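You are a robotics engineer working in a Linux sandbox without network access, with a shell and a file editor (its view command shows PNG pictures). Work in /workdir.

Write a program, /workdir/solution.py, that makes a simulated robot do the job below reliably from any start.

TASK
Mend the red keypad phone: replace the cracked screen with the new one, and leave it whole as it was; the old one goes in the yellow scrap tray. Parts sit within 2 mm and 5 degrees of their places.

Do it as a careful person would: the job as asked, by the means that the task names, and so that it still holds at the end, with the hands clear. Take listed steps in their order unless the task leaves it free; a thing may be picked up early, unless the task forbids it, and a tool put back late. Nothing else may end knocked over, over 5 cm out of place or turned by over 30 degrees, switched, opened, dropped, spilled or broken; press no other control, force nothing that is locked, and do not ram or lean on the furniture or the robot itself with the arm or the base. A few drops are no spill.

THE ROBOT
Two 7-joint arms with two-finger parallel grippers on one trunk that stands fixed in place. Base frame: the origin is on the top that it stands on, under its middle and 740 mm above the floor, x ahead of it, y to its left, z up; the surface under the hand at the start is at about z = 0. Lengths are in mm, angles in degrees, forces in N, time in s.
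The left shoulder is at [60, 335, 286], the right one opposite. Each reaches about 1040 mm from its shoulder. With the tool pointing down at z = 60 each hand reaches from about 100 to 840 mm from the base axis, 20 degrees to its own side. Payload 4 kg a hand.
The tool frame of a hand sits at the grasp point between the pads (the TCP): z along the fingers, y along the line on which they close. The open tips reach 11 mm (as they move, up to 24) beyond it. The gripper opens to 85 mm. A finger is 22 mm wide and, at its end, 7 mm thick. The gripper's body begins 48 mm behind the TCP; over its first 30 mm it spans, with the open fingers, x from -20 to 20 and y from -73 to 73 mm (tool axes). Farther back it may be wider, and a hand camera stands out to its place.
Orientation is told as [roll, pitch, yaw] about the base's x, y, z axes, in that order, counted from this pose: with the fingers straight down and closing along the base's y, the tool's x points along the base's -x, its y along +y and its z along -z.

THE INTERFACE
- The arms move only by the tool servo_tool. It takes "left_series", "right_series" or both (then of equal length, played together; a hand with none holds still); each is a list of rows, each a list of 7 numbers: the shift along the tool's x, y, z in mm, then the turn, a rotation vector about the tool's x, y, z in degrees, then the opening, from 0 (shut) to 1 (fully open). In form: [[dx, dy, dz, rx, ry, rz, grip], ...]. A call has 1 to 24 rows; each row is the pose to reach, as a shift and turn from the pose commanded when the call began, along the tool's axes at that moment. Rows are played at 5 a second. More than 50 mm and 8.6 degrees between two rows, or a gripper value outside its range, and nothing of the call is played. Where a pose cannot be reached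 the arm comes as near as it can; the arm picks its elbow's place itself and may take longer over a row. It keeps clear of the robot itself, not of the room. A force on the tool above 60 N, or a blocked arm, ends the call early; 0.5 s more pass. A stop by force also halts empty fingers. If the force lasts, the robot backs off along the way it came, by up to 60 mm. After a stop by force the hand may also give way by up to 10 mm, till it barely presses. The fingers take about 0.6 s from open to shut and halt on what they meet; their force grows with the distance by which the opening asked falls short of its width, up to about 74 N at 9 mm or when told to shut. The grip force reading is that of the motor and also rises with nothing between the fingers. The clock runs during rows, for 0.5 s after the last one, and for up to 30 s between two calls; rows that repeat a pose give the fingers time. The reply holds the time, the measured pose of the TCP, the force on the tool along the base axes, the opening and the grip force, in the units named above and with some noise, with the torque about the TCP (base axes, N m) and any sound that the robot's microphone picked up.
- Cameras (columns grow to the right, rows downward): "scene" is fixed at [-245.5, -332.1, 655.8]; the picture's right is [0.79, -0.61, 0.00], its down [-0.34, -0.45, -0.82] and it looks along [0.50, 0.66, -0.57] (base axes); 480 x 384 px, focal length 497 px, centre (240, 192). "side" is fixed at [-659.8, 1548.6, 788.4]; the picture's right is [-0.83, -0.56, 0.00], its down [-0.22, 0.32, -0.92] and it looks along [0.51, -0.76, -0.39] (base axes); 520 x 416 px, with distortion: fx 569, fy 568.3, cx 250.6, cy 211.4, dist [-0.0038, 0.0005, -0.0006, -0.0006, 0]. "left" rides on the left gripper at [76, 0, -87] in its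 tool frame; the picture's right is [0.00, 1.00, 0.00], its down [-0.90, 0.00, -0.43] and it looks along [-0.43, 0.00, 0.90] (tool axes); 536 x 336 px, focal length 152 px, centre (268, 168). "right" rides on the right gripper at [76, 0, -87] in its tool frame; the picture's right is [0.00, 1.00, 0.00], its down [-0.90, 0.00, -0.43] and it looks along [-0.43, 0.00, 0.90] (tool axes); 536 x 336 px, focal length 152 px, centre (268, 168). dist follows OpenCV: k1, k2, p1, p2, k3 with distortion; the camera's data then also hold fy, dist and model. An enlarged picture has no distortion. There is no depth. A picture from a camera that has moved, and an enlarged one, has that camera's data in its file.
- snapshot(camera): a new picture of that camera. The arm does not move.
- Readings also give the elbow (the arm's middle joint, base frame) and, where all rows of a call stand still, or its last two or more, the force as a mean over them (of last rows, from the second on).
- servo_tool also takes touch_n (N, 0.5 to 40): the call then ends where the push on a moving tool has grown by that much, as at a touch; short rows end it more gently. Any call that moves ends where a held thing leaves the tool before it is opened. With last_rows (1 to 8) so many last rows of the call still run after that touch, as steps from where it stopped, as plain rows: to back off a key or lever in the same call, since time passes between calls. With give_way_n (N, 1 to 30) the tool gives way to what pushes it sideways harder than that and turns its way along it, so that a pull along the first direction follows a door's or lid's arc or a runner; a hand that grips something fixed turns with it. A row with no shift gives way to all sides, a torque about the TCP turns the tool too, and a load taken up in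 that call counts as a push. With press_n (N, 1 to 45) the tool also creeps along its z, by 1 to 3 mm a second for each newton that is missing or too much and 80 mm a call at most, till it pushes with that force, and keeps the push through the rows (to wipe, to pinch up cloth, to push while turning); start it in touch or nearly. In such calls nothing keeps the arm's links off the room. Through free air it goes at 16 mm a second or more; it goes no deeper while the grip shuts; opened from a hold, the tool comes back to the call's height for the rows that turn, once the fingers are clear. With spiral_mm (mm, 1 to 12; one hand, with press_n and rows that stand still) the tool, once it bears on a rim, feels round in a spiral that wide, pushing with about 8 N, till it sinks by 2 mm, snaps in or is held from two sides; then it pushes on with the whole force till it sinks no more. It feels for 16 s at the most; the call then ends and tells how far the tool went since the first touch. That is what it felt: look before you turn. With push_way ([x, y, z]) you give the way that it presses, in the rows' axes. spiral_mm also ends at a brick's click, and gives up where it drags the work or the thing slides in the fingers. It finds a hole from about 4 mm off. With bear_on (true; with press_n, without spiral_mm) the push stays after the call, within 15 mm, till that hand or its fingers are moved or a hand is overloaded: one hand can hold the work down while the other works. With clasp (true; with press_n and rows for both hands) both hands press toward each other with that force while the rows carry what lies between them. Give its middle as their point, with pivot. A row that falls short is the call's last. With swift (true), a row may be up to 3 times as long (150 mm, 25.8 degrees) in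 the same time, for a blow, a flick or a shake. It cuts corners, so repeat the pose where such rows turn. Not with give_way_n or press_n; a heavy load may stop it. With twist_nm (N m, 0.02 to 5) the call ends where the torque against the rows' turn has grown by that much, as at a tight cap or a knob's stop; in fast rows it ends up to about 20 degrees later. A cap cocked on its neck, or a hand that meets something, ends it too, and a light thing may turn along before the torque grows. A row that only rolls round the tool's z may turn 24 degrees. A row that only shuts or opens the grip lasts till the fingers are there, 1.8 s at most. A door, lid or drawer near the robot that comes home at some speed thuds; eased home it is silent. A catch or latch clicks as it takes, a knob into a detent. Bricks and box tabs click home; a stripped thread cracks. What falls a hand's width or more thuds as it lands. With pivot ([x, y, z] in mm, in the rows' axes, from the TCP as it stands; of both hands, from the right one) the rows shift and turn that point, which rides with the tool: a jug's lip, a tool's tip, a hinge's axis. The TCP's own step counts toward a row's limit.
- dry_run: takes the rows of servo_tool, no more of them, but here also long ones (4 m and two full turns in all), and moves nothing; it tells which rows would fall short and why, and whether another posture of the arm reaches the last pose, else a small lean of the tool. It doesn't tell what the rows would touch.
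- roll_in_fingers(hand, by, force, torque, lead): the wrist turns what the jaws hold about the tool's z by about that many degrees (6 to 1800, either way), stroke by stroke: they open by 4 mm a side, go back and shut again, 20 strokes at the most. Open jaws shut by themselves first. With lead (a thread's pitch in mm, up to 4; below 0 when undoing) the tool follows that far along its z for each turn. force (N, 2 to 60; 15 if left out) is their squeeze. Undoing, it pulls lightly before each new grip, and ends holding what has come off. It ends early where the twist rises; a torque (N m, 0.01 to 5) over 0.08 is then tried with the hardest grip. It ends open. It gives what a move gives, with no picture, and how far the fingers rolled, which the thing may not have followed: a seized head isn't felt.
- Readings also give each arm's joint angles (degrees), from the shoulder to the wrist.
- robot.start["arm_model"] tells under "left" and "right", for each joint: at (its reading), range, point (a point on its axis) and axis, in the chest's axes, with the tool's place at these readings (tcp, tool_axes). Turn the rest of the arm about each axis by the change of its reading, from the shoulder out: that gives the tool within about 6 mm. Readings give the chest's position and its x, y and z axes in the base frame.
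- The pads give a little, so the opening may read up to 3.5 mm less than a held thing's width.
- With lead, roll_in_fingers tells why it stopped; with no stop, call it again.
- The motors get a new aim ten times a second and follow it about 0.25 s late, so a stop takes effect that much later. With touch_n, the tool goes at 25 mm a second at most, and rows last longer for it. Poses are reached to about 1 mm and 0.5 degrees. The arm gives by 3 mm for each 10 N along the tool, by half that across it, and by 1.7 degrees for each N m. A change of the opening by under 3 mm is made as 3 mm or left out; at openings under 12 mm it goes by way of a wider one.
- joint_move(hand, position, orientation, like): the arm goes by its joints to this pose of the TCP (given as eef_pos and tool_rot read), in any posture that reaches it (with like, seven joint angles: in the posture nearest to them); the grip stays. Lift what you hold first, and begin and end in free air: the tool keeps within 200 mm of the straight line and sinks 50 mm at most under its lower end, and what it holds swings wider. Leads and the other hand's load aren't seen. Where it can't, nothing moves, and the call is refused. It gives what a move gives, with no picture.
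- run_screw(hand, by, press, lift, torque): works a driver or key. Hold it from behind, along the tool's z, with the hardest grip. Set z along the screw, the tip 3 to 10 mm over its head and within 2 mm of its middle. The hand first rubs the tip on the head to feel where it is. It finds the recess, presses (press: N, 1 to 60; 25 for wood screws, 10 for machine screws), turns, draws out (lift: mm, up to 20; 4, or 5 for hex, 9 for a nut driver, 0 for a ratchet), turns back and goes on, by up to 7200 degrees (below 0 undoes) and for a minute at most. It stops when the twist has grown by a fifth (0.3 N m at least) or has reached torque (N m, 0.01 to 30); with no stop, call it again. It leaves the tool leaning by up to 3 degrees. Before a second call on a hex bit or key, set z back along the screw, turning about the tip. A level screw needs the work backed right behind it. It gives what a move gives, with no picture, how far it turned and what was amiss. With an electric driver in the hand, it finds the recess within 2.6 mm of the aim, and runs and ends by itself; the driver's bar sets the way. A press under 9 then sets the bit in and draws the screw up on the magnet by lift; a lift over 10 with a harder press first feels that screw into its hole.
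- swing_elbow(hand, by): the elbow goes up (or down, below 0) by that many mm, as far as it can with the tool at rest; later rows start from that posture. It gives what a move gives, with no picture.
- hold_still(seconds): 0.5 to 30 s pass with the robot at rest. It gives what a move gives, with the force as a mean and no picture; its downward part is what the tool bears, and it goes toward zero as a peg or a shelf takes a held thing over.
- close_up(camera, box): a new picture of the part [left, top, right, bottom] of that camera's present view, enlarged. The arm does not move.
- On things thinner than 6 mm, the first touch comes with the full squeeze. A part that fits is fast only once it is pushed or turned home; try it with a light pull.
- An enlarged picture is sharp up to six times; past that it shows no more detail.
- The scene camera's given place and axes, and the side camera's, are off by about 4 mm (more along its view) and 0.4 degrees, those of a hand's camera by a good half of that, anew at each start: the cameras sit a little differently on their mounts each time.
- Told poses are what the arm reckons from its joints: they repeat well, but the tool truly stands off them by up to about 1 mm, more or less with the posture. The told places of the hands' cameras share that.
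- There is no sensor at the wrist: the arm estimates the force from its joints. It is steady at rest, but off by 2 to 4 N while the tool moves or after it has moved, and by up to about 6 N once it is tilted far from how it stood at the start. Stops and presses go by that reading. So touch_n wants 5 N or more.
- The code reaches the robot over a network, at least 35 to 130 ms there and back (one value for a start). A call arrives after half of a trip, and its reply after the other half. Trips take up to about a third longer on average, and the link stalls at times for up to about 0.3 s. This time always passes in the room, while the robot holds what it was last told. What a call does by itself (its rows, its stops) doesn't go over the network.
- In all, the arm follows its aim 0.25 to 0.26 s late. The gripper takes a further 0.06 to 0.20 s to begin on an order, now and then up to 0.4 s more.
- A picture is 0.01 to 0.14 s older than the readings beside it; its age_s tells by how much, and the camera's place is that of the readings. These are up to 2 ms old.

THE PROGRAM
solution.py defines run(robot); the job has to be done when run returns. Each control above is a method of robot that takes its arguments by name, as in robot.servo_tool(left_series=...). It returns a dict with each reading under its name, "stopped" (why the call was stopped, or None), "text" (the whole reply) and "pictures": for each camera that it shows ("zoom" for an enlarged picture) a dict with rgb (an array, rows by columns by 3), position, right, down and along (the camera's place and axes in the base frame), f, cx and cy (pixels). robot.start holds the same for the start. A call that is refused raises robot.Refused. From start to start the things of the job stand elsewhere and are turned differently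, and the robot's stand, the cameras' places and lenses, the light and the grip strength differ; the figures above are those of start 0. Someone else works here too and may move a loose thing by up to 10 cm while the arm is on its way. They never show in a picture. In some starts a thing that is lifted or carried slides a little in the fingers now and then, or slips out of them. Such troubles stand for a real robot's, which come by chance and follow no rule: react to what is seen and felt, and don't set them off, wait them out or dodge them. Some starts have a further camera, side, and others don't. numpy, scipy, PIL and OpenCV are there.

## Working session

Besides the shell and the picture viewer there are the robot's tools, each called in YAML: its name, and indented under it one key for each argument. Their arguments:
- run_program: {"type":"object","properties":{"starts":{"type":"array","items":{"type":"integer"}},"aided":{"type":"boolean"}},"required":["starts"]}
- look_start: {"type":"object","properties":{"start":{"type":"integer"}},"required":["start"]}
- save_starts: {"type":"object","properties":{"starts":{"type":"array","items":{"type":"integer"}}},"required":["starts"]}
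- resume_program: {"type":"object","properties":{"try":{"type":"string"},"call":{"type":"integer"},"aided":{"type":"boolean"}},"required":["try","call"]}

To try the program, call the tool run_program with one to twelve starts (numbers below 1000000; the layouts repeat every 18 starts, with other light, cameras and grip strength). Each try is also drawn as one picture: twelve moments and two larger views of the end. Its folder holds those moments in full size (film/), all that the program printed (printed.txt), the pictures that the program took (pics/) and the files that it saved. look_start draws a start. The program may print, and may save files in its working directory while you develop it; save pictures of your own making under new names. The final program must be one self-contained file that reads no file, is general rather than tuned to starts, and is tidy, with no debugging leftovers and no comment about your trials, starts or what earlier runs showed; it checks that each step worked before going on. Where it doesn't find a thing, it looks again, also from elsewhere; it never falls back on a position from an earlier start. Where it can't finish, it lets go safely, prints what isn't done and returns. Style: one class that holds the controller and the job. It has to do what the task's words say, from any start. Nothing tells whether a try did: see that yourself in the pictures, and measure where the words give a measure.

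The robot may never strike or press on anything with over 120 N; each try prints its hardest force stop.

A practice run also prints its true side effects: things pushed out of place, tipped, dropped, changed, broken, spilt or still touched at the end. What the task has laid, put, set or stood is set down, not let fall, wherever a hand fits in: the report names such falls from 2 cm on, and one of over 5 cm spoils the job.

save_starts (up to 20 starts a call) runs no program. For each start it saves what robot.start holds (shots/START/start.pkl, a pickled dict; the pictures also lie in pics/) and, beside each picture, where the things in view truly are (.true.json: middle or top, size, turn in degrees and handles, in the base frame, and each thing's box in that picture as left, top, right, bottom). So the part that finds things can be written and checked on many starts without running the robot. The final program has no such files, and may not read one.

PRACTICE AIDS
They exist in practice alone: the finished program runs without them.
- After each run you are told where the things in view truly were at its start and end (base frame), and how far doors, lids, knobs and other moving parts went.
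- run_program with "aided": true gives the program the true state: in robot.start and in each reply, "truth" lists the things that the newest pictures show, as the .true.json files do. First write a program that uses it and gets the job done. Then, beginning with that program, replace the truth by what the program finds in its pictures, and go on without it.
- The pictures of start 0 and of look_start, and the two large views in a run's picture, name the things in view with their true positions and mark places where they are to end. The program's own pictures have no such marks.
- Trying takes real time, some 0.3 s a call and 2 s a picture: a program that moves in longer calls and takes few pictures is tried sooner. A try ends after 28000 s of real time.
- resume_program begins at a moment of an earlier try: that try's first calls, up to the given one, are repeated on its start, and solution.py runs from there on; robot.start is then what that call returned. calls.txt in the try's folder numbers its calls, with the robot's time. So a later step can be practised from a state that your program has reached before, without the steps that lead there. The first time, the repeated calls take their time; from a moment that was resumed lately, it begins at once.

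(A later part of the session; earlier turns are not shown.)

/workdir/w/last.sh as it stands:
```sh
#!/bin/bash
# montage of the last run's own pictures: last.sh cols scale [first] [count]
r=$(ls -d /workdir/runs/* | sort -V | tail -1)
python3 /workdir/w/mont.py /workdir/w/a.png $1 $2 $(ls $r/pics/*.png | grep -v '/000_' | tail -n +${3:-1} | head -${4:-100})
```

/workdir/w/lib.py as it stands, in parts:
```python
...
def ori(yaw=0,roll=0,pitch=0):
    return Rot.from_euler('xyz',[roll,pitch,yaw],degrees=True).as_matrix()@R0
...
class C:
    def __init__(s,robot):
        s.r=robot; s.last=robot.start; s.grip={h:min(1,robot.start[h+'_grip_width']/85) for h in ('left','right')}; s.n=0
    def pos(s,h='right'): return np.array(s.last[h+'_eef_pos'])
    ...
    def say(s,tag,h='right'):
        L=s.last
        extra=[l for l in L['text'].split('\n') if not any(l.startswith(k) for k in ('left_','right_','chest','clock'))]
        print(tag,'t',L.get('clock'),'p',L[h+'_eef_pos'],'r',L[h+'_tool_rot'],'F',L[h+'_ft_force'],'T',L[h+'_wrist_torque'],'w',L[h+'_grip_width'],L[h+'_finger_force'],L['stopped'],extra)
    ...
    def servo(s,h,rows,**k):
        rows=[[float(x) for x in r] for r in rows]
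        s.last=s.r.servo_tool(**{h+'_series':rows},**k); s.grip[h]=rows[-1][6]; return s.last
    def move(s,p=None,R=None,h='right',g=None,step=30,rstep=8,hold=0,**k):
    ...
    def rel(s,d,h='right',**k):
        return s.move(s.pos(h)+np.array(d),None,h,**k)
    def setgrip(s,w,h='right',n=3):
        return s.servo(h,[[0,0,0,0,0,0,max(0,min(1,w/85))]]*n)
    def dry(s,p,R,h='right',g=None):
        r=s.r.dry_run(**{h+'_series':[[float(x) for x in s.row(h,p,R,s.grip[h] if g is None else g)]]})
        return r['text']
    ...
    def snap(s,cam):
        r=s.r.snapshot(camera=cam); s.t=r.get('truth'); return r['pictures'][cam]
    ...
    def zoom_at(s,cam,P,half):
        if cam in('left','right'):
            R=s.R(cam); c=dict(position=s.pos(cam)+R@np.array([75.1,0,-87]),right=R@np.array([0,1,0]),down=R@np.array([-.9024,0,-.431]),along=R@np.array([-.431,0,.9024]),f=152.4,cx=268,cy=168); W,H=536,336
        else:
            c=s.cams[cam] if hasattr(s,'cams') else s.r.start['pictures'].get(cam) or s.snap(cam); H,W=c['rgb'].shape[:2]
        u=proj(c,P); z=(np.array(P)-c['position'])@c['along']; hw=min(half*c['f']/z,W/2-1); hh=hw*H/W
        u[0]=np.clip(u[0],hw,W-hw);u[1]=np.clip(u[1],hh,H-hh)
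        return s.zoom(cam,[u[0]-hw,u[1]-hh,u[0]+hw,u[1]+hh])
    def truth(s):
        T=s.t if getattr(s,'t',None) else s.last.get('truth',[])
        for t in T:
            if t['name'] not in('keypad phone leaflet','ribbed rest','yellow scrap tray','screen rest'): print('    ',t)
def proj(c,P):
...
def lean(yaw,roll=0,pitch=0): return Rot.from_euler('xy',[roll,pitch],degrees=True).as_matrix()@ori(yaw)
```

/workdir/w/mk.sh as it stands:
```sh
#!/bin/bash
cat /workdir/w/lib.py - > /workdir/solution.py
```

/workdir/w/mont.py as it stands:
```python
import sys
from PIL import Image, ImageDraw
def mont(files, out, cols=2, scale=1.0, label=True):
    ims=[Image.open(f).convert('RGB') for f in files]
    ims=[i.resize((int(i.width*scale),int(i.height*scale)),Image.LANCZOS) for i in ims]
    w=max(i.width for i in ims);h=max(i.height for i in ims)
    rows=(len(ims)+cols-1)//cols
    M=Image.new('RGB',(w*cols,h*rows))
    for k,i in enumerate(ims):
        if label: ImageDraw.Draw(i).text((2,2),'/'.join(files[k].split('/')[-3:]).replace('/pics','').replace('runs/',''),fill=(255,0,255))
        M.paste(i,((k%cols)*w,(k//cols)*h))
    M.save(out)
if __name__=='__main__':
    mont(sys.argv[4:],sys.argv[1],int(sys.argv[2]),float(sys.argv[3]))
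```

run_program:
  starts: [4]
  aided: true

```text
start 4: the program ran to its end; ended at 26 s after 135 calls; force stops 0; side effects: none; picture: runs/007_start4/film.png
truly, at the start (base frame, mm): new screen middle [213.0, 136.0, 13.0], turned -84.0 degrees; red faceplate middle [175.0, 340.0, 19.0], turned -90.0 degrees; inner frame middle [175.0, 340.0, 24.0], turned -90.0 degrees; red battery cover middle [175.0, 340.0, 24.0], turned -90.0 degrees; yellow scrap tray top [80.0, 155.0, 4.0], turned -90.0 degrees; keypad phone leaflet middle [453.0, 222.0, 133.0], turned -90.0 degrees; screen rest middle [208.0, 135.0, 6.0], turned -84.0 degrees; ribbed rest middle [155.0, 540.0, 6.0], turned -90.0 degrees; yellow scrap tray middle [80.0, 155.0, 13.0], turned -90.0 degrees
truly, at the end (base frame, mm): new screen middle [213.0, 136.0, 13.0], turned -84.0 degrees; red faceplate middle [175.0, 340.0, 19.0], turned -90.0 degrees; inner frame middle [175.0, 340.0, 24.0], turned -90.0 degrees; red battery cover middle [175.0, 340.0, 24.0], turned -90.0 degrees; yellow scrap tray top [80.0, 155.0, 4.0], turned -90.0 degrees; screen rest middle [208.0, 135.0, 6.0], turned -84.0 degrees; yellow scrap tray middle [80.0, 155.0, 13.0], turned -90.0 degrees; ribbed rest middle [155.0, 540.0, 6.0], turned -90.0 degrees; keypad phone leaflet middle [453.0, 222.0, 133.0], turned -90.0 degrees
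r t 11.1 p [239.2, 301.2, 100.9] r [-0.2, 0.0, -179.8] F [0.8, 1.4, -0.3] T [-0.14, 0.1, -0.04] w 60.4 0.1 None ["right joints allow a turn about the tool's z of: [120.0, -260.0]"]
r t 12.4 p [260.5, 329.0, 45.2] r [-0.1, -19.9, 179.9] F [-0.4, 1.0, 0.1] T [-0.26, -0.11, -0.03] w 85.1 0.2 None ["right joints allow a turn about the tool's z of: [110.0, -240.0]"]
r t 18.0 p [175.1, 301.0, 80.5] r [0.2, 50.2, -89.9] F [3.3, -0.5, 1.7] T [-0.13, 0.37, 0.43] w 60.1 0.1 None ["right joints allow a turn about the tool's z of: [320.0, -220.0]"]
60 45 [(320, '-'), (325, '-'), (330, '-'), (335, '-'), (340, '-'), (345, '-'), (350, '-'), (360, '-')]
60 50 [(320, '-'), (325, '-'), (330, '-'), (335, '-'), (340, '-'), (345, '-'), (350, '-'), (360, '-')]
60 55 [(320, 'ok'), (325, '-'), (330, '-'), (335, '-'), (340, '-'), (345, '-'), (350, '-'), (360, '-')]
60 60 [(320, 'ok'), (325, '-'), (330, '-'), (335, '-'), (340, '-'), (345, '-'), (350, '-'), (360, '-')]
60 65 [(320, 'ok'), (325, '-'), (330, '-'), (335, '-'), (340, '-'), (345, '-'), (350, '-'), (360, '-')]
56 45 [(320, '-'), (325, '-'), (330, '-'), (335, '-'), (340, '-'), (345, '-'), (350, '-'), (360, '-')]
56 50 [(320, 'ok'), (325, '-'), (330, '-'), (335, '-'), (340, '-'), (345, '-'), (350, '-'), (360, '-')]
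56 55 [(320, 'ok'), (325, '-'), (330, '-'), (335, '-'), (340, '-'), (345, '-'), (350, '-'), (360, '-')]
56 60 [(320, 'ok'), (325, '-'), (330, '-'), (335, '-'), (340, '-'), (345, '-'), (350, '-'), (360, '-')]
56 65 [(320, 'ok'), (325, 'ok'), (330, '-'), (335, '-'), (340, '-'), (345, '-'), (350, '-'), (360, '-')]
52 45 [(320, 'ok'), (325, '-'), (330, '-'), (335, '-'), (340, '-'), (345, '-'), (350, '-'), (360, '-')]
52 50 [(320, 'ok'), (325, '-'), (330, '-'), (335, '-'), (340, '-'), (345, '-'), (350, '-'), (360, '-')]
52 55 [(320, 'ok'), (325, 'ok'), (330, '-'), (335, '-'), (340, '-'), (345, '-'), (350, '-'), (360, '-')]
52 60 [(320, 'ok'), (325, 'ok'), (330, '-'), (335, '-'), (340, '-'), (345, '-'), (350, '-'), (360, '-')]
52 65 [(320, 'ok'), (325, 'ok'), (330, 'ok'), (335, '-'), (340, '-'), (345, '-'), (350, '-'), (360, '-')]
```

```bash
cd /workdir; w/last.sh 2 1.3; cat $(ls -d /workdir/runs/* | sort -V | tail -1)/printed.txt
```

```text
r t 11.1 p [239.2, 301.2, 100.9] r [-0.2, 0.0, -179.8] F [0.8, 1.4, -0.3] T [-0.14, 0.1, -0.04] w 60.4 0.1 None ["right joints allow a turn about the tool's z of: [120.0, -260.0]"]
r t 12.4 p [260.5, 329.0, 45.2] r [-0.1, -19.9, 179.9] F [-0.4, 1.0, 0.1] T [-0.26, -0.11, -0.03] w 85.1 0.2 None ["right joints allow a turn about the tool's z of: [110.0, -240.0]"]
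r t 18.0 p [175.1, 301.0, 80.5] r [0.2, 50.2, -89.9] F [3.3, -0.5, 1.7] T [-0.13, 0.37, 0.43] w 60.1 0.1 None ["right joints allow a turn about the tool's z of: [320.0, -220.0]"]
60 45 [(320, '-'), (325, '-'), (330, '-'), (335, '-'), (340, '-'), (345, '-'), (350, '-'), (360, '-')]
60 50 [(320, '-'), (325, '-'), (330, '-'), (335, '-'), (340, '-'), (345, '-'), (350, '-'), (360, '-')]
60 55 [(320, 'ok'), (325, '-'), (330, '-'), (335, '-'), (340, '-'), (345, '-'), (350, '-'), (360, '-')]
60 60 [(320, 'ok'), (325, '-'), (330, '-'), (335, '-'), (340, '-'), (345, '-'), (350, '-'), (360, '-')]
60 65 [(320, 'ok'), (325, '-'), (330, '-'), (335, '-'), (340, '-'), (345, '-'), (350, '-'), (360, '-')]
56 45 [(320, '-'), (325, '-'), (330, '-'), (335, '-'), (340, '-'), (345, '-'), (350, '-'), (360, '-')]
56 50 [(320, 'ok'), (325, '-'), (330, '-'), (335, '-'), (340, '-'), (345, '-'), (350, '-'), (360, '-')]
56 55 [(320, 'ok'), (325, '-'), (330, '-'), (335, '-'), (340, '-'), (345, '-'), (350, '-'), (360, '-')]
56 60 [(320, 'ok'), (325, '-'), (330, '-'), (335, '-'), (340, '-'), (345, '-'), (350, '-'), (360, '-')]
56 65 [(320, 'ok'), (325, 'ok'), (330, '-'), (335, '-'), (340, '-'), (345, '-'), (350, '-'), (360, '-')]
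52 45 [(320, 'ok'), (325, '-'), (330, '-'), (335, '-'), (340, '-'), (345, '-'), (350, '-'), (360, '-')]
52 50 [(320, 'ok'), (325, '-'), (330, '-'), (335, '-'), (340, '-'), (345, '-'), (350, '-'), (360, '-')]
52 55 [(320, 'ok'), (325, 'ok'), (330, '-'), (335, '-'), (340, '-'), (345, '-'), (350, '-'), (360, '-')]
52 60 [(320, 'ok'), (325, 'ok'), (330, '-'), (335, '-'), (340, '-'), (345, '-'), (350, '-'), (360, '-')]
52 65 [(320, 'ok'), (325, 'ok'), (330, 'ok'), (335, '-'), (340, '-'), (345, '-'), (350, '-'), (360, '-')]
```

View /workdir/w/a.png

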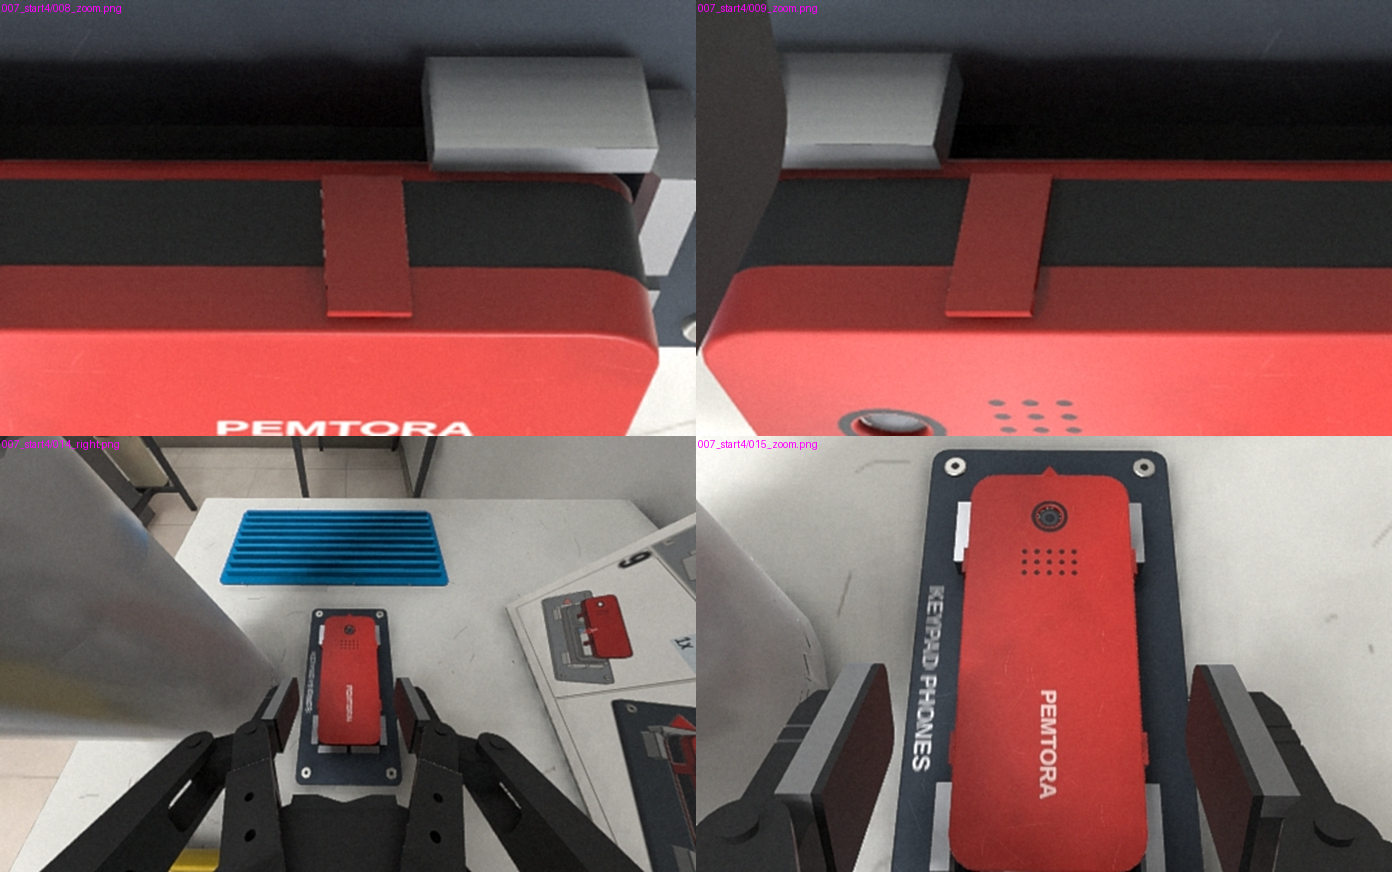

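```bash
cd /workdir; cat >> w/lib.py <<'EOF'
def tip(w): return 11+np.sqrt(57.5**2-(37-(85-w)/2)**2)-44
def tcp_for(corner,R,w):
    sx=-1 if R[2,0]>0 else 1
    return np.array(corner,float)-R@np.array([sx*11 if abs(R[2,0])>.02 else 0,0,tip(w)])
def fine(c,p,R,h='right',n=2,**k):
    c.move(p,R,h,**k)
    for i in range(n):
        if c.last['stopped'] or np.linalg.norm(c.pos(h)-p)<0.25: break
        c.move(p,R,h)
EOF
w/mk.sh <<'EOF'
def run(robot):
    c=C(robot)
    c.move([400,650,330],ori(0),'left')
    c.move([130,780,300],ori(60),'left')
    c.move([240,150,220],ori(-90),g=56/85)
    R=lean(-90,50)
    c.move([200,280,100],R)
    p=tcp_for([175,329,26.5],R,48); print(p)
    fine(c,p+[0,0,20],R); c.say('above')
    c.zoom_at('right',[175,335,30],60)
    c.rel([0,0,-20],step=5,touch_n=8); c.say('down'); fine(c,p,R); c.say('fine')
    c.zoom_at('right',[175,335,30],60)
    c.setgrip(38); c.say('grip')
    c.zoom_at('right',[175,335,30],60)
    for i in range(10):
        c.servo('right',[list(c.R().T@np.array([0,0,1.5]))+[0,0,0,38/85]]*3); c.say('up')
    c.zoom_at('right',[175,335,30],100); c.truth()
    c.rel([0,0,20],step=5); c.say('up')
    c.zoom_at('right',[175,335,30],100); c.truth()
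    c.zoom_at('scene',[175,340,40],100); c.truth()
EOF
```

```text
(no output)
```

run_program:
  starts: [4]
  aided: true

```text
start 4: the program ran to its end; ended at 32 s after 29 calls; force stops 0; side effects: kp cover is still touched; picture: runs/008_start4/film.png
truly, at the start (base frame, mm): new screen middle [213.0, 136.0, 13.0], turned -84.0 degrees; red faceplate middle [175.0, 340.0, 19.0], turned -90.0 degrees; inner frame middle [175.0, 340.0, 24.0], turned -90.0 degrees; red battery cover middle [175.0, 340.0, 24.0], turned -90.0 degrees; yellow scrap tray top [80.0, 155.0, 4.0], turned -90.0 degrees; keypad phone leaflet middle [453.0, 222.0, 133.0], turned -90.0 degrees; screen rest middle [208.0, 135.0, 6.0], turned -84.0 degrees; ribbed rest middle [155.0, 540.0, 6.0], turned -90.0 degrees; yellow scrap tray middle [80.0, 155.0, 13.0], turned -90.0 degrees
truly, at the end (base frame, mm): new screen middle [213.0, 136.0, 13.0], turned -84.0 degrees; keypad battery middle [175.0, 321.0, 28.0], turned -90.0 degrees; red faceplate middle [175.0, 340.0, 19.0], turned -90.0 degrees; inner frame middle [175.0, 340.0, 24.0], turned -90.0 degrees; red battery cover middle [174.0, 340.0, 60.0], turned -90.0 degrees; yellow scrap tray top [80.0, 155.0, 4.0], turned -90.0 degrees; screen rest middle [208.0, 135.0, 6.0], turned -84.0 degrees; yellow scrap tray middle [80.0, 155.0, 13.0], turned -90.0 degrees; ribbed rest middle [155.0, 540.0, 6.0], turned -90.0 degrees; keypad phone leaflet middle [453.0, 222.0, 133.0], turned -90.0 degrees
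 w 47.9 39.5 None ["right joints allow a turn about the tool's z of: [320.0, -220.0]"]
up t 29.0 p [175.6, 319.5, 62.8] r [0.1, 50.1, -89.8] F [1.3, 0.7, -0.2] T [-0.01, 0.14, 0.0] w 47.9 39.1 None ["right joints allow a turn about the tool's z of: [320.0, -220.0]"]
up t 30.1 p [175.2, 319.4, 63.5] r [0.1, 50.1, -89.8] F [2.7, 1.0, 1.4] T [-0.16, 0.34, 0.17] w 47.9 38.7 None ["right joints allow a turn about the tool's z of: [320.0, -220.0]"]
     {'name': 'new screen', 'centre': [213.0, 136.0, 13.0], 'size': [42.0, 34.0, 3.0], 'yaw': -84.0, 'tilt': 0, 'foot_top_z': [11.0, 14.0]}
     {'name': 'red faceplate', 'centre': [175.0, 340.0, 19.0], 'size': [112.0, 48.0, 9.0], 'yaw': -90.0, 'tilt': 0, 'foot_top_z': [14.0, 23.0]}
     {'name': 'inner frame', 'centre': [175.0, 340.0, 24.0], 'size': [112.0, 48.0, 14.0], 'yaw': -90.0, 'tilt': 0, 'foot_top_z': [17.0, 31.0]}
     {'name': 'red battery cover', 'centre': [174.0, 340.0, 39.0], 'size': [112.0, 51.0, 15.0], 'yaw': -90.0, 'tilt': 0, 'foot_top_z': [31.0, 47.0]}
up t 31.5 p [175.8, 319.4, 84.2] r [0.1, 50.1, -89.8] F [2.6, 1.3, -0.9] T [-0.01, 0.19, 0.16] w 47.9 38.7 None ["right joints allow a turn about the tool's z of: [330.0, -230.0]"]
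     {'name': 'new screen', 'centre': [213.0, 136.0, 13.0], 'size': [42.0, 34.0, 3.0], 'yaw': -84.0, 'tilt': 0, 'foot_top_z': [11.0, 14.0]}
     {'name': 'red faceplate', 'centre': [175.0, 340.0, 19.0], 'size': [112.0, 48.0, 9.0], 'yaw': -90.0, 'tilt': 0, 'foot_top_z': [14.0, 23.0]}
     {'name': 'inner frame', 'centre': [175.0, 340.0, 24.0], 'size': [112.0, 48.0, 14.0], 'yaw': -90.0, 'tilt': 0, 'foot_top_z': [17.0, 31.0]}
     {'name': 'red battery cover', 'centre': [174.0, 340.0, 60.0], 'size': [112.0, 51.0, 15.0], 'yaw': -90.0, 'tilt': 0, 'foot_top_z': [52.0, 68.0]}
     {'name': 'new screen', 'centre': [213.0, 136.0, 13.0], 'size': [42.0, 34.0, 3.0], 'yaw': -84.0, 'tilt': 0, 'foot_top_z': [11.0, 14.0]}
     {'name': 'keypad battery', 'centre': [175.0, 321.0, 28.0], 'size': [54.0, 34.0, 5.0], 'yaw': -90.0, 'tilt': 0, 'foot_top_z': [26.0, 31.0]}
     {'name': 'red faceplate', 'centre': [175.0, 340.0, 19.0], 'size': [112.0, 48.0, 9.0], 'yaw': -90.0, 'tilt': 0, 'foot_top_z': [14.0, 23.0]}
     {'name': 'inner frame', 'centre': [175.0, 340.0, 24.0], 'size': [112.0, 48.0, 14.0], 'yaw': -90.0, 'tilt': 0, 'foot_top_z': [17.0, 31.0]}
     {'name': 'red battery cover', 'centre': [174.0, 340.0, 60.0], 'size': [112.0, 51.0, 15.0], 'yaw': -90.0, 'tilt': 0, 'foot_top_z': [52.0, 68.0]}
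```

```bash
cd /workdir; w/last.sh 3 1; sed -i "s/if not any(l.startswith(k) for k in ('left_','right_','chest','clock'))/if not any(l.startswith(k) for k in ('left_','right_','chest','clock','right joints allow','left joints allow'))/" w/lib.py; cut -c1-230 $(ls -d /workdir/runs/* | sort -V | tail -1)/printed.txt | sed 's/"right joints allow.*//'
```

```text
[175.         319.64465588  48.70954599]
above t 13.5 p [175.3, 319.6, 68.9] r [0.5, 49.8, -89.5] F [3.2, 1.3, 1.3] T [-0.36, 0.35, 0.27] w 56.1 0.1 None [
down t 14.9 p [174.9, 319.4, 48.3] r [0.6, 49.7, -89.5] F [1.1, 0.3, 1.2] T [-0.21, 0.13, 0.3] w 56.1 0.0 None [
fine t 17.1 p [175.2, 319.5, 48.6] r [0.0, 50.2, -90.3] F [2.5, 0.7, 0.7] T [-0.21, 0.33, 0.42] w 56.1 0.0 None [
grip t 18.7 p [176.9, 319.2, 48.8] r [0.2, 50.3, -89.8] F [5.2, 1.6, 2.2] T [-0.41, 0.22, 0.25] w 47.9 38.8 None [
up t 19.9 p [176.9, 319.2, 48.9] r [0.2, 50.2, -89.8] F [5.1, 1.9, 0.0] T [-0.39, 0.21, 0.23] w 47.9 38.9 None [
up t 21.0 p [176.9, 319.3, 48.9] r [0.2, 50.1, -89.9] F [5.0, 3.5, -3.0] T [-0.34, 0.19, 0.3] w 47.9 38.9 None [
up t 22.2 p [176.9, 319.3, 48.9] r [0.2, 50.0, -89.9] F [5.1, 4.1, -4.5] T [-0.34, 0.19, 0.3] w 47.9 38.8 None [
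up t 23.3 p [176.9, 319.3, 48.9] r [0.2, 50.0, -89.9] F [5.2, 5.4, -7.5] T [-0.3, 0.17, 0.32] w 47.9 38.9 None [
up t 24.4 p [176.5, 319.6, 56.7] r [0.4, 50.2, -89.7] F [3.3, 2.5, 2.1] T [-0.17, 0.08, -0.01] w 47.9 38.5 None [
up t 25.6 p [176.3, 319.0, 56.3] r [0.3, 50.1, -89.8] F [4.3, 1.1, 0.1] T [-0.11, 0.14, 0.12] w 47.9 38.6 None [
up t 26.7 p [175.4, 319.4, 59.1] r [0.1, 50.1, -89.8] F [2.7, 1.0, 0.2] T [-0.2, 0.3, 0.23] w 47.9 38.8 None [
up t 27.9 p [175.4, 319.4, 60.4] r [0.1, 50.1, -89.8] F [3.0, 1.3, 0.4] T [-0.2, 0.42, 0.25] w 47.9 39.5 None [
up t 29.0 p [175.6, 319.5, 62.8] r [0.1, 50.1, -89.8] F [1.3, 0.7, -0.2] T [-0.01, 0.14, 0.0] w 47.9 39.1 None [
up t 30.1 p [175.2, 319.4, 63.5] r [0.1, 50.1, -89.8] F [2.7, 1.0, 1.4] T [-0.16, 0.34, 0.17] w 47.9 38.7 None [
     {'name': 'new screen', 'centre': [213.0, 136.0, 13.0], 'size': [42.0, 34.0, 3.0], 'yaw': -84.0, 'tilt': 0, 'foot_top_z': [11.0, 14.0]}
     {'name': 'red faceplate', 'centre': [175.0, 340.0, 19.0], 'size': [112.0, 48.0, 9.0], 'yaw': -90.0, 'tilt': 0, 'foot_top_z': [14.0, 23.0]}
     {'name': 'inner frame', 'centre': [175.0, 340.0, 24.0], 'size': [112.0, 48.0, 14.0], 'yaw': -90.0, 'tilt': 0, 'foot_top_z': [17.0, 31.0]}
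     {'name': 'red battery cover', 'centre': [174.0, 340.0, 39.0], 'size': [112.0, 51.0, 15.0], 'yaw': -90.0, 'tilt': 0, 'foot_top_z': [31.0, 47.0]}
up t 31.5 p [175.8, 319.4, 84.2] r [0.1, 50.1, -89.8] F [2.6, 1.3, -0.9] T [-0.01, 0.19, 0.16] w 47.9 38.7 None [
     {'name': 'new screen', 'centre': [213.0, 136.0, 13.0], 'size': [42.0, 34.0, 3.0], 'yaw': -84.0, 'tilt': 0, 'foot_top_z': [11.0, 14.0]}
     {'name': 'red faceplate', 'centre': [175.0, 340.0, 19.0], 'size': [112.0, 48.0, 9.0], 'yaw': -90.0, 'tilt': 0, 'foot_top_z': [14.0, 23.0]}
     {'name': 'inner frame', 'centre': [175.0, 340.0, 24.0], 'size': [112.0, 48.0, 14.0], 'yaw': -90.0, 'tilt': 0, 'foot_top_z': [17.0, 31.0]}
     {'name': 'red battery cover', 'centre': [174.0, 340.0, 60.0], 'size': [112.0, 51.0, 15.0], 'yaw': -90.0, 'tilt': 0, 'foot_top_z': [52.0, 68.0]}
     {'name': 'new screen', 'centre': [213.0, 136.0, 13.0], 'size': [42.0, 34.0, 3.0], 'yaw': -84.0, 'tilt': 0, 'foot_top_z': [11.0, 14.0]}
     {'name': 'keypad battery', 'centre': [175.0, 321.0, 28.0], 'size': [54.0, 34.0, 5.0], 'yaw': -90.0, 'tilt': 0, 'foot_top_z': [26.0, 31.0]}
     {'name': 'red faceplate', 'centre': [175.0, 340.0, 19.0], 'size': [112.0, 48.0, 9.0], 'yaw': -90.0, 'tilt': 0, 'foot_top_z': [14.0, 23.0]}
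     {'name': 'inner frame', 'centre': [175.0, 340.0, 24.0], 'size': [112.0, 48.0, 14.0], 'yaw': -90.0, 'tilt': 0, 'foot_top_z': [17.0, 31.0]}
     {'name': 'red battery cover', 'centre': [174.0, 340.0, 60.0], 'size': [112.0, 51.0, 15.0], 'yaw': -90.0, 'tilt': 0, 'foot_top_z': [52.0, 68.0]}
```

View /workdir/w/a.png

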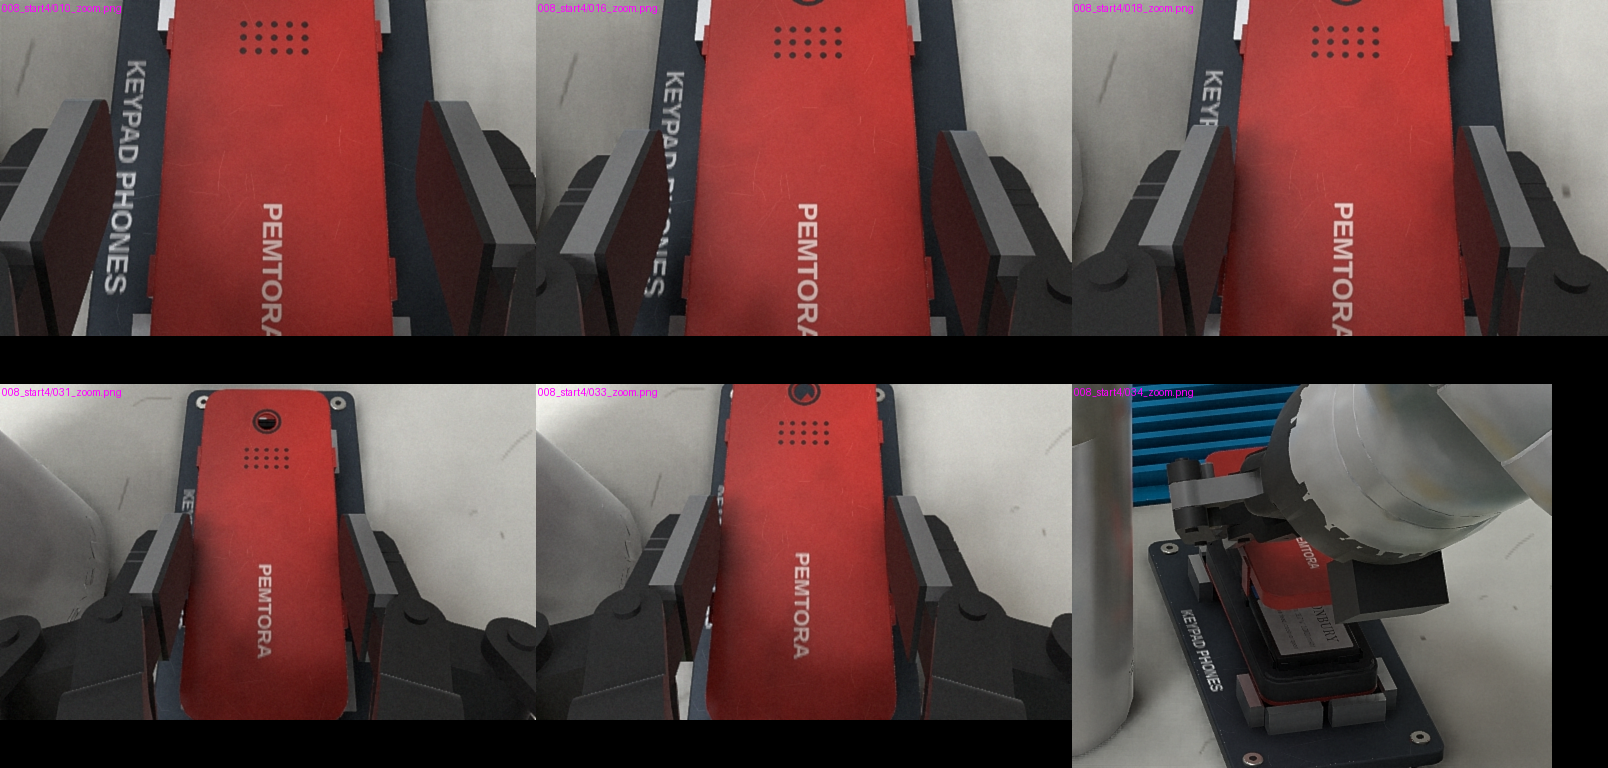

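```bash
cd /workdir; cat > w/show.sh <<'EOF'
#!/bin/bash
r=$(ls -d /workdir/runs/* | sort -V | tail -1); echo $r; cut -c1-${1:-220} $r/printed.txt; tail -1 $r/calls.txt
EOF
chmod +x w/show.sh
python3 - <<'EOF'
s=open('w/lib.py').read()
s=s.replace("""        for t in T:
            if t['name'] not in('keypad phone leaflet','ribbed rest','yellow scrap tray','screen rest'): print('    ',t)""","""        for t in T:
            if t['name'] not in('keypad phone leaflet','ribbed rest','yellow scrap tray','screen rest','red faceplate'): print('    ',t['name'],t['centre'],t['size'],t['yaw'],t['tilt'],t['foot_top_z'])""")
s=s.replace("s.grip={h:min(1,robot.start[h+'_grip_width']/85) for h in ('left','right')}","s.grip={h:min(1,(robot.start[h+'_grip_width']-(10 if robot.start[h+'_finger_force']>5 else 0))/85) for h in ('left','right')}")
open('w/lib.py','w').write(s)
EOF
w/mk.sh <<'EOF'
def run(robot):
    c=C(robot)
    R=lean(-90,50)
    c.move([200,280,110],R); c.move([270,-20,110],R); c.move([270,-20,45],R)
    c.rel([0,0,-20],step=2,touch_n=6); c.say('down'); c.snap('right'); c.truth()
    c.setgrip(60); c.rel([0,0,70]); c.snap('right'); c.truth()
    c.move([200,280,110],R); c.move([178,300,70],lean(-90,40),g=0.7); c.say('look')
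    c.zoom_at('right',[175,315,25],55);c.zoom_at('right',[175,370,25],55); c.truth()
    c.move([240,300,100],ori(-180))
    c.move([260,330,45],lean(180,0,20),g=1); c.say('r')
    c.zoom_at('right',[185,315,26],40); c.zoom_at('right',[185,365,26],40)
    c.move([240,300,100],ori(-170),g=0.7)
    c.move([200,280,100],lean(-90,30));
EOF
```

```text
(no output)
```

resume_program:
  try: "runs/008_start4"
  call: 29
  aided: true

```text
start 4: the program ran to its end; ended at 56 s after 18 calls; force stops 0; side effects: none; picture: runs/009_start4/film.png
truly, at the start (base frame, mm): new screen middle [213.0, 136.0, 13.0], turned -84.0 degrees; red faceplate middle [175.0, 340.0, 19.0], turned -90.0 degrees; inner frame middle [175.0, 340.0, 24.0], turned -90.0 degrees; red battery cover middle [175.0, 340.0, 24.0], turned -90.0 degrees; yellow scrap tray top [80.0, 155.0, 4.0], turned -90.0 degrees; keypad phone leaflet middle [453.0, 222.0, 133.0], turned -90.0 degrees; screen rest middle [208.0, 135.0, 6.0], turned -84.0 degrees; ribbed rest middle [155.0, 540.0, 6.0], turned -90.0 degrees; yellow scrap tray middle [80.0, 155.0, 13.0], turned -90.0 degrees
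truly, at the end (base frame, mm): new screen middle [213.0, 136.0, 13.0], turned -84.0 degrees; keypad battery middle [175.0, 321.0, 28.0], turned -90.0 degrees; red faceplate middle [175.0, 340.0, 19.0], turned -90.0 degrees; inner frame middle [175.0, 340.0, 24.0], turned -90.0 degrees; red battery cover middle [265.0, 30.0, 10.0], turned -87.0 degrees; yellow scrap tray top [80.0, 155.0, 4.0], turned -90.0 degrees; screen rest middle [208.0, 135.0, 6.0], turned -84.0 degrees; yellow scrap tray middle [80.0, 155.0, 13.0], turned -90.0 degrees; keypad phone leaflet middle [453.0, 222.0, 133.0], turned -90.0 degrees; ribbed rest middle [155.0, 540.0, 6.0], turned -90.0 degrees
down t 40.6 p [267.4, 10.6, 76.3] r [-0.8, 49.7, -90.1] F [2.3, 1.1, 0.8] T [-0.3, 0.22, 0.43] w 47.9 38.7 None []
     new screen [213.0, 136.0, 13.0] [42.0, 34.0, 3.0] -84.0 0 [11.0, 14.0]
     keypad battery [175.0, 321.0, 28.0] [54.0, 34.0, 5.0] -90.0 0 [26.0, 31.0]
     inner frame [175.0, 340.0, 24.0] [112.0, 48.0, 14.0] -90.0 0 [17.0, 31.0]
     red battery cover [266.0, 32.0, 52.0] [112.0, 51.0, 15.0] -90.0 1 [44.0, 60.0]
     new screen [213.0, 136.0, 13.0] [42.0, 34.0, 3.0] -84.0 0 [11.0, 14.0]
     keypad battery [175.0, 321.0, 28.0] [54.0, 34.0, 5.0] -90.0 0 [26.0, 31.0]
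     inner frame [175.0, 340.0, 24.0] [112.0, 48.0, 14.0] -90.0 0 [17.0, 31.0]
     red battery cover [265.0, 30.0, 10.0] [112.0, 51.0, 15.0] -87.0 0 [2.0, 17.0]
look t 46.9 p [178.2, 299.2, 70.1] r [-0.3, 39.8, -90.4] F [2.7, 1.2, 0.0] T [-0.22, 0.33, 0.31] w 60.1 0.0 None []
     new screen [213.0, 136.0, 13.0] [42.0, 34.0, 3.0] -84.0 0 [11.0, 14.0]
     keypad battery [175.0, 321.0, 28.0] [54.0, 34.0, 5.0] -90.0 0 [26.0, 31.0]
     inner frame [175.0, 340.0, 24.0] [112.0, 48.0, 14.0] -90.0 0 [17.0, 31.0]
     red battery cover [265.0, 30.0, 10.0] [112.0, 51.0, 15.0] -87.0 0 [2.0, 17.0]
r t 51.6 p [260.3, 330.0, 45.8] r [0.0, -20.4, -179.9] F [0.6, 2.4, 0.9] T [-0.36, -0.03, 0.13] w 85.1 0.0 None []
```

```bash
cd /workdir; w/last.sh 2 1.3; w/show.sh
```

```text
/workdir/runs/009_start4
down t 40.6 p [267.4, 10.6, 76.3] r [-0.8, 49.7, -90.1] F [2.3, 1.1, 0.8] T [-0.3, 0.22, 0.43] w 47.9 38.7 None []
     new screen [213.0, 136.0, 13.0] [42.0, 34.0, 3.0] -84.0 0 [11.0, 14.0]
     keypad battery [175.0, 321.0, 28.0] [54.0, 34.0, 5.0] -90.0 0 [26.0, 31.0]
     inner frame [175.0, 340.0, 24.0] [112.0, 48.0, 14.0] -90.0 0 [17.0, 31.0]
     red battery cover [266.0, 32.0, 52.0] [112.0, 51.0, 15.0] -90.0 1 [44.0, 60.0]
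     new screen [213.0, 136.0, 13.0] [42.0, 34.0, 3.0] -84.0 0 [11.0, 14.0]
     keypad battery [175.0, 321.0, 28.0] [54.0, 34.0, 5.0] -90.0 0 [26.0, 31.0]
     inner frame [175.0, 340.0, 24.0] [112.0, 48.0, 14.0] -90.0 0 [17.0, 31.0]
     red battery cover [265.0, 30.0, 10.0] [112.0, 51.0, 15.0] -87.0 0 [2.0, 17.0]
look t 46.9 p [178.2, 299.2, 70.1] r [-0.3, 39.8, -90.4] F [2.7, 1.2, 0.0] T [-0.22, 0.33, 0.31] w 60.1 0.0 None []
     new screen [213.0, 136.0, 13.0] [42.0, 34.0, 3.0] -84.0 0 [11.0, 14.0]
     keypad battery [175.0, 321.0, 28.0] [54.0, 34.0, 5.0] -90.0 0 [26.0, 31.0]
     inner frame [175.0, 340.0, 24.0] [112.0, 48.0, 14.0] -90.0 0 [17.0, 31.0]
     red battery cover [265.0, 30.0, 10.0] [112.0, 51.0, 15.0] -87.0 0 [2.0, 17.0]
r t 51.6 p [260.3, 330.0, 45.8] r [0.0, -20.4, -179.9] F [0.6, 2.4, 0.9] T [-0.36, -0.03, 0.13] w 85.1 0.0 None []
47 55.8 s servo_tool
```

View /workdir/w/a.png

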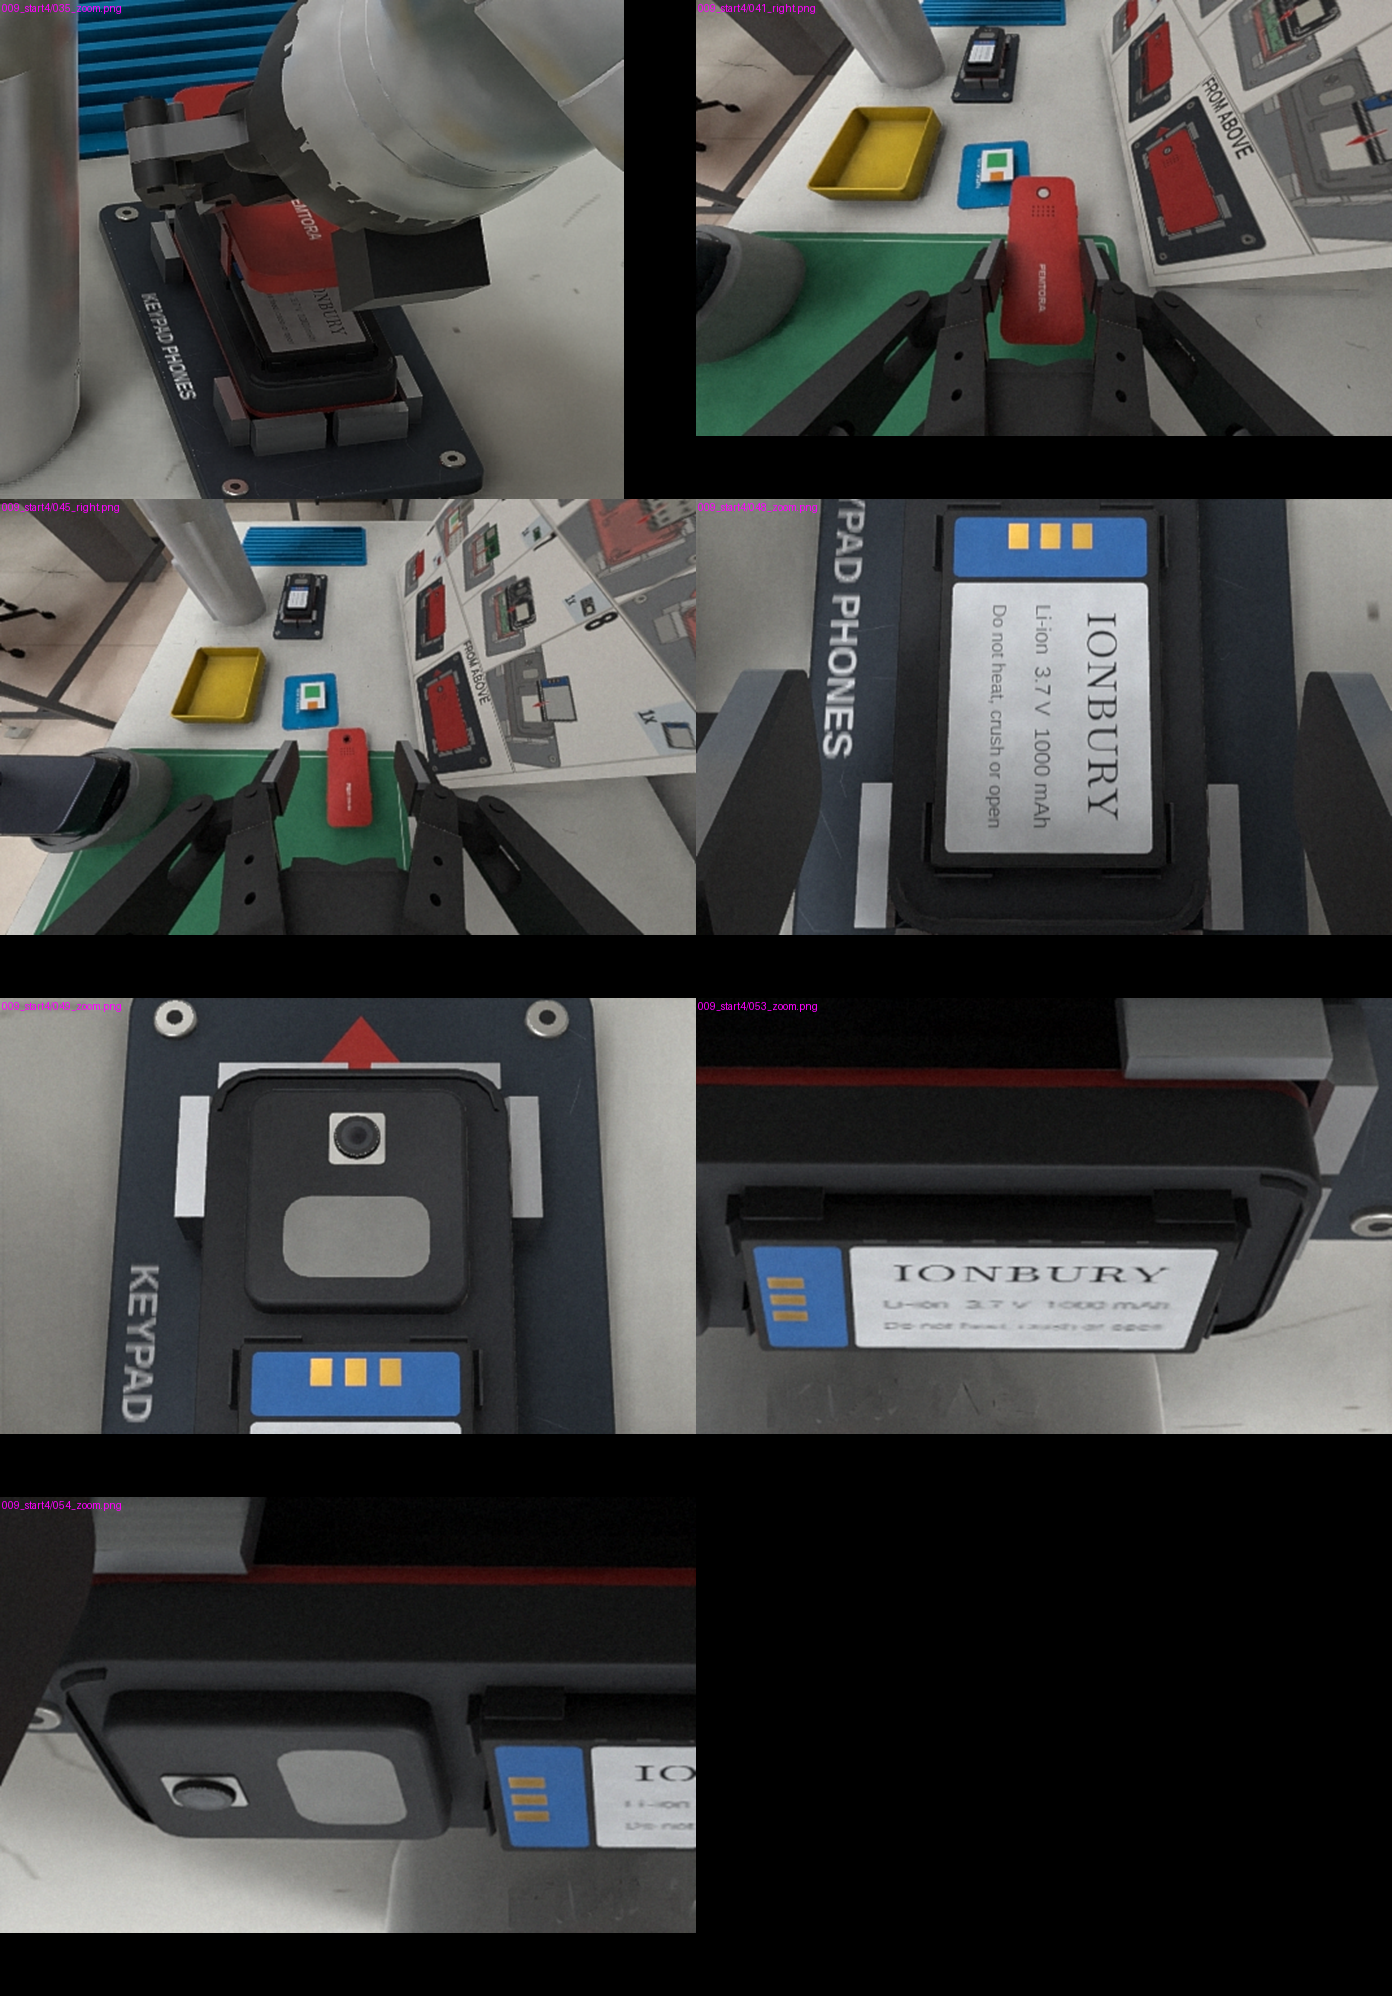

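```bash
cd /workdir; w/mk.sh <<'EOF'
def run(robot):
    c=C(robot)
    R=lean(-90,50)
    c.move([190,300,80],R,g=56/85)
    p=tcp_for([176.3,329,19.5],R,48); print(p)
    fine(c,p+[0,0,20],R); c.say('above')
    c.rel([0,0,-20],step=5,touch_n=8); c.say('down'); fine(c,p,R); c.say('fine')
    c.setgrip(38); c.say('grip')
    for i in range(8):
        c.servo('right',[list(c.R().T@np.array([0,0,1.5]))+[0,0,0,38/85]]*2); c.say('up')
    c.rel([0,0,40],step=5); c.say('up')
    c.zoom_at('scene',[175,340,40],100); c.truth()
    for q in ([215,530,60],[280,530,60],[280,400,50],[215,560,40],[280,560,40],[200,530,40]): print(q,c.dry(q,R))
    c.move([230,350,100],R); c.move([280,520,100],R);  c.move([280,520,45],R); c.say('over')
    c.rel([0,0,-14],step=2,touch_n=6); c.say('down'); c.snap('right'); c.truth()
    c.setgrip(60); c.rel([0,0,70]); c.snap('right'); c.truth()
    c.move([220,300,110],R); c.move([178,300,70],lean(-90,40),g=0.7); c.say('look')
    c.zoom_at('right',[175,315,22],55);c.zoom_at('right',[175,370,22],55); c.truth()
    c.move([240,300,100],ori(-180))
    c.move([260,330,45],lean(180,0,20),g=1); c.say('r')
    c.zoom_at('right',[188,315,20],40); c.zoom_at('right',[188,365,20],40); c.truth()
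    c.move([240,300,100],ori(-170),g=0.7)
    c.move([200,280,100],lean(-90,30));
EOF
```

```text
(no output)
```

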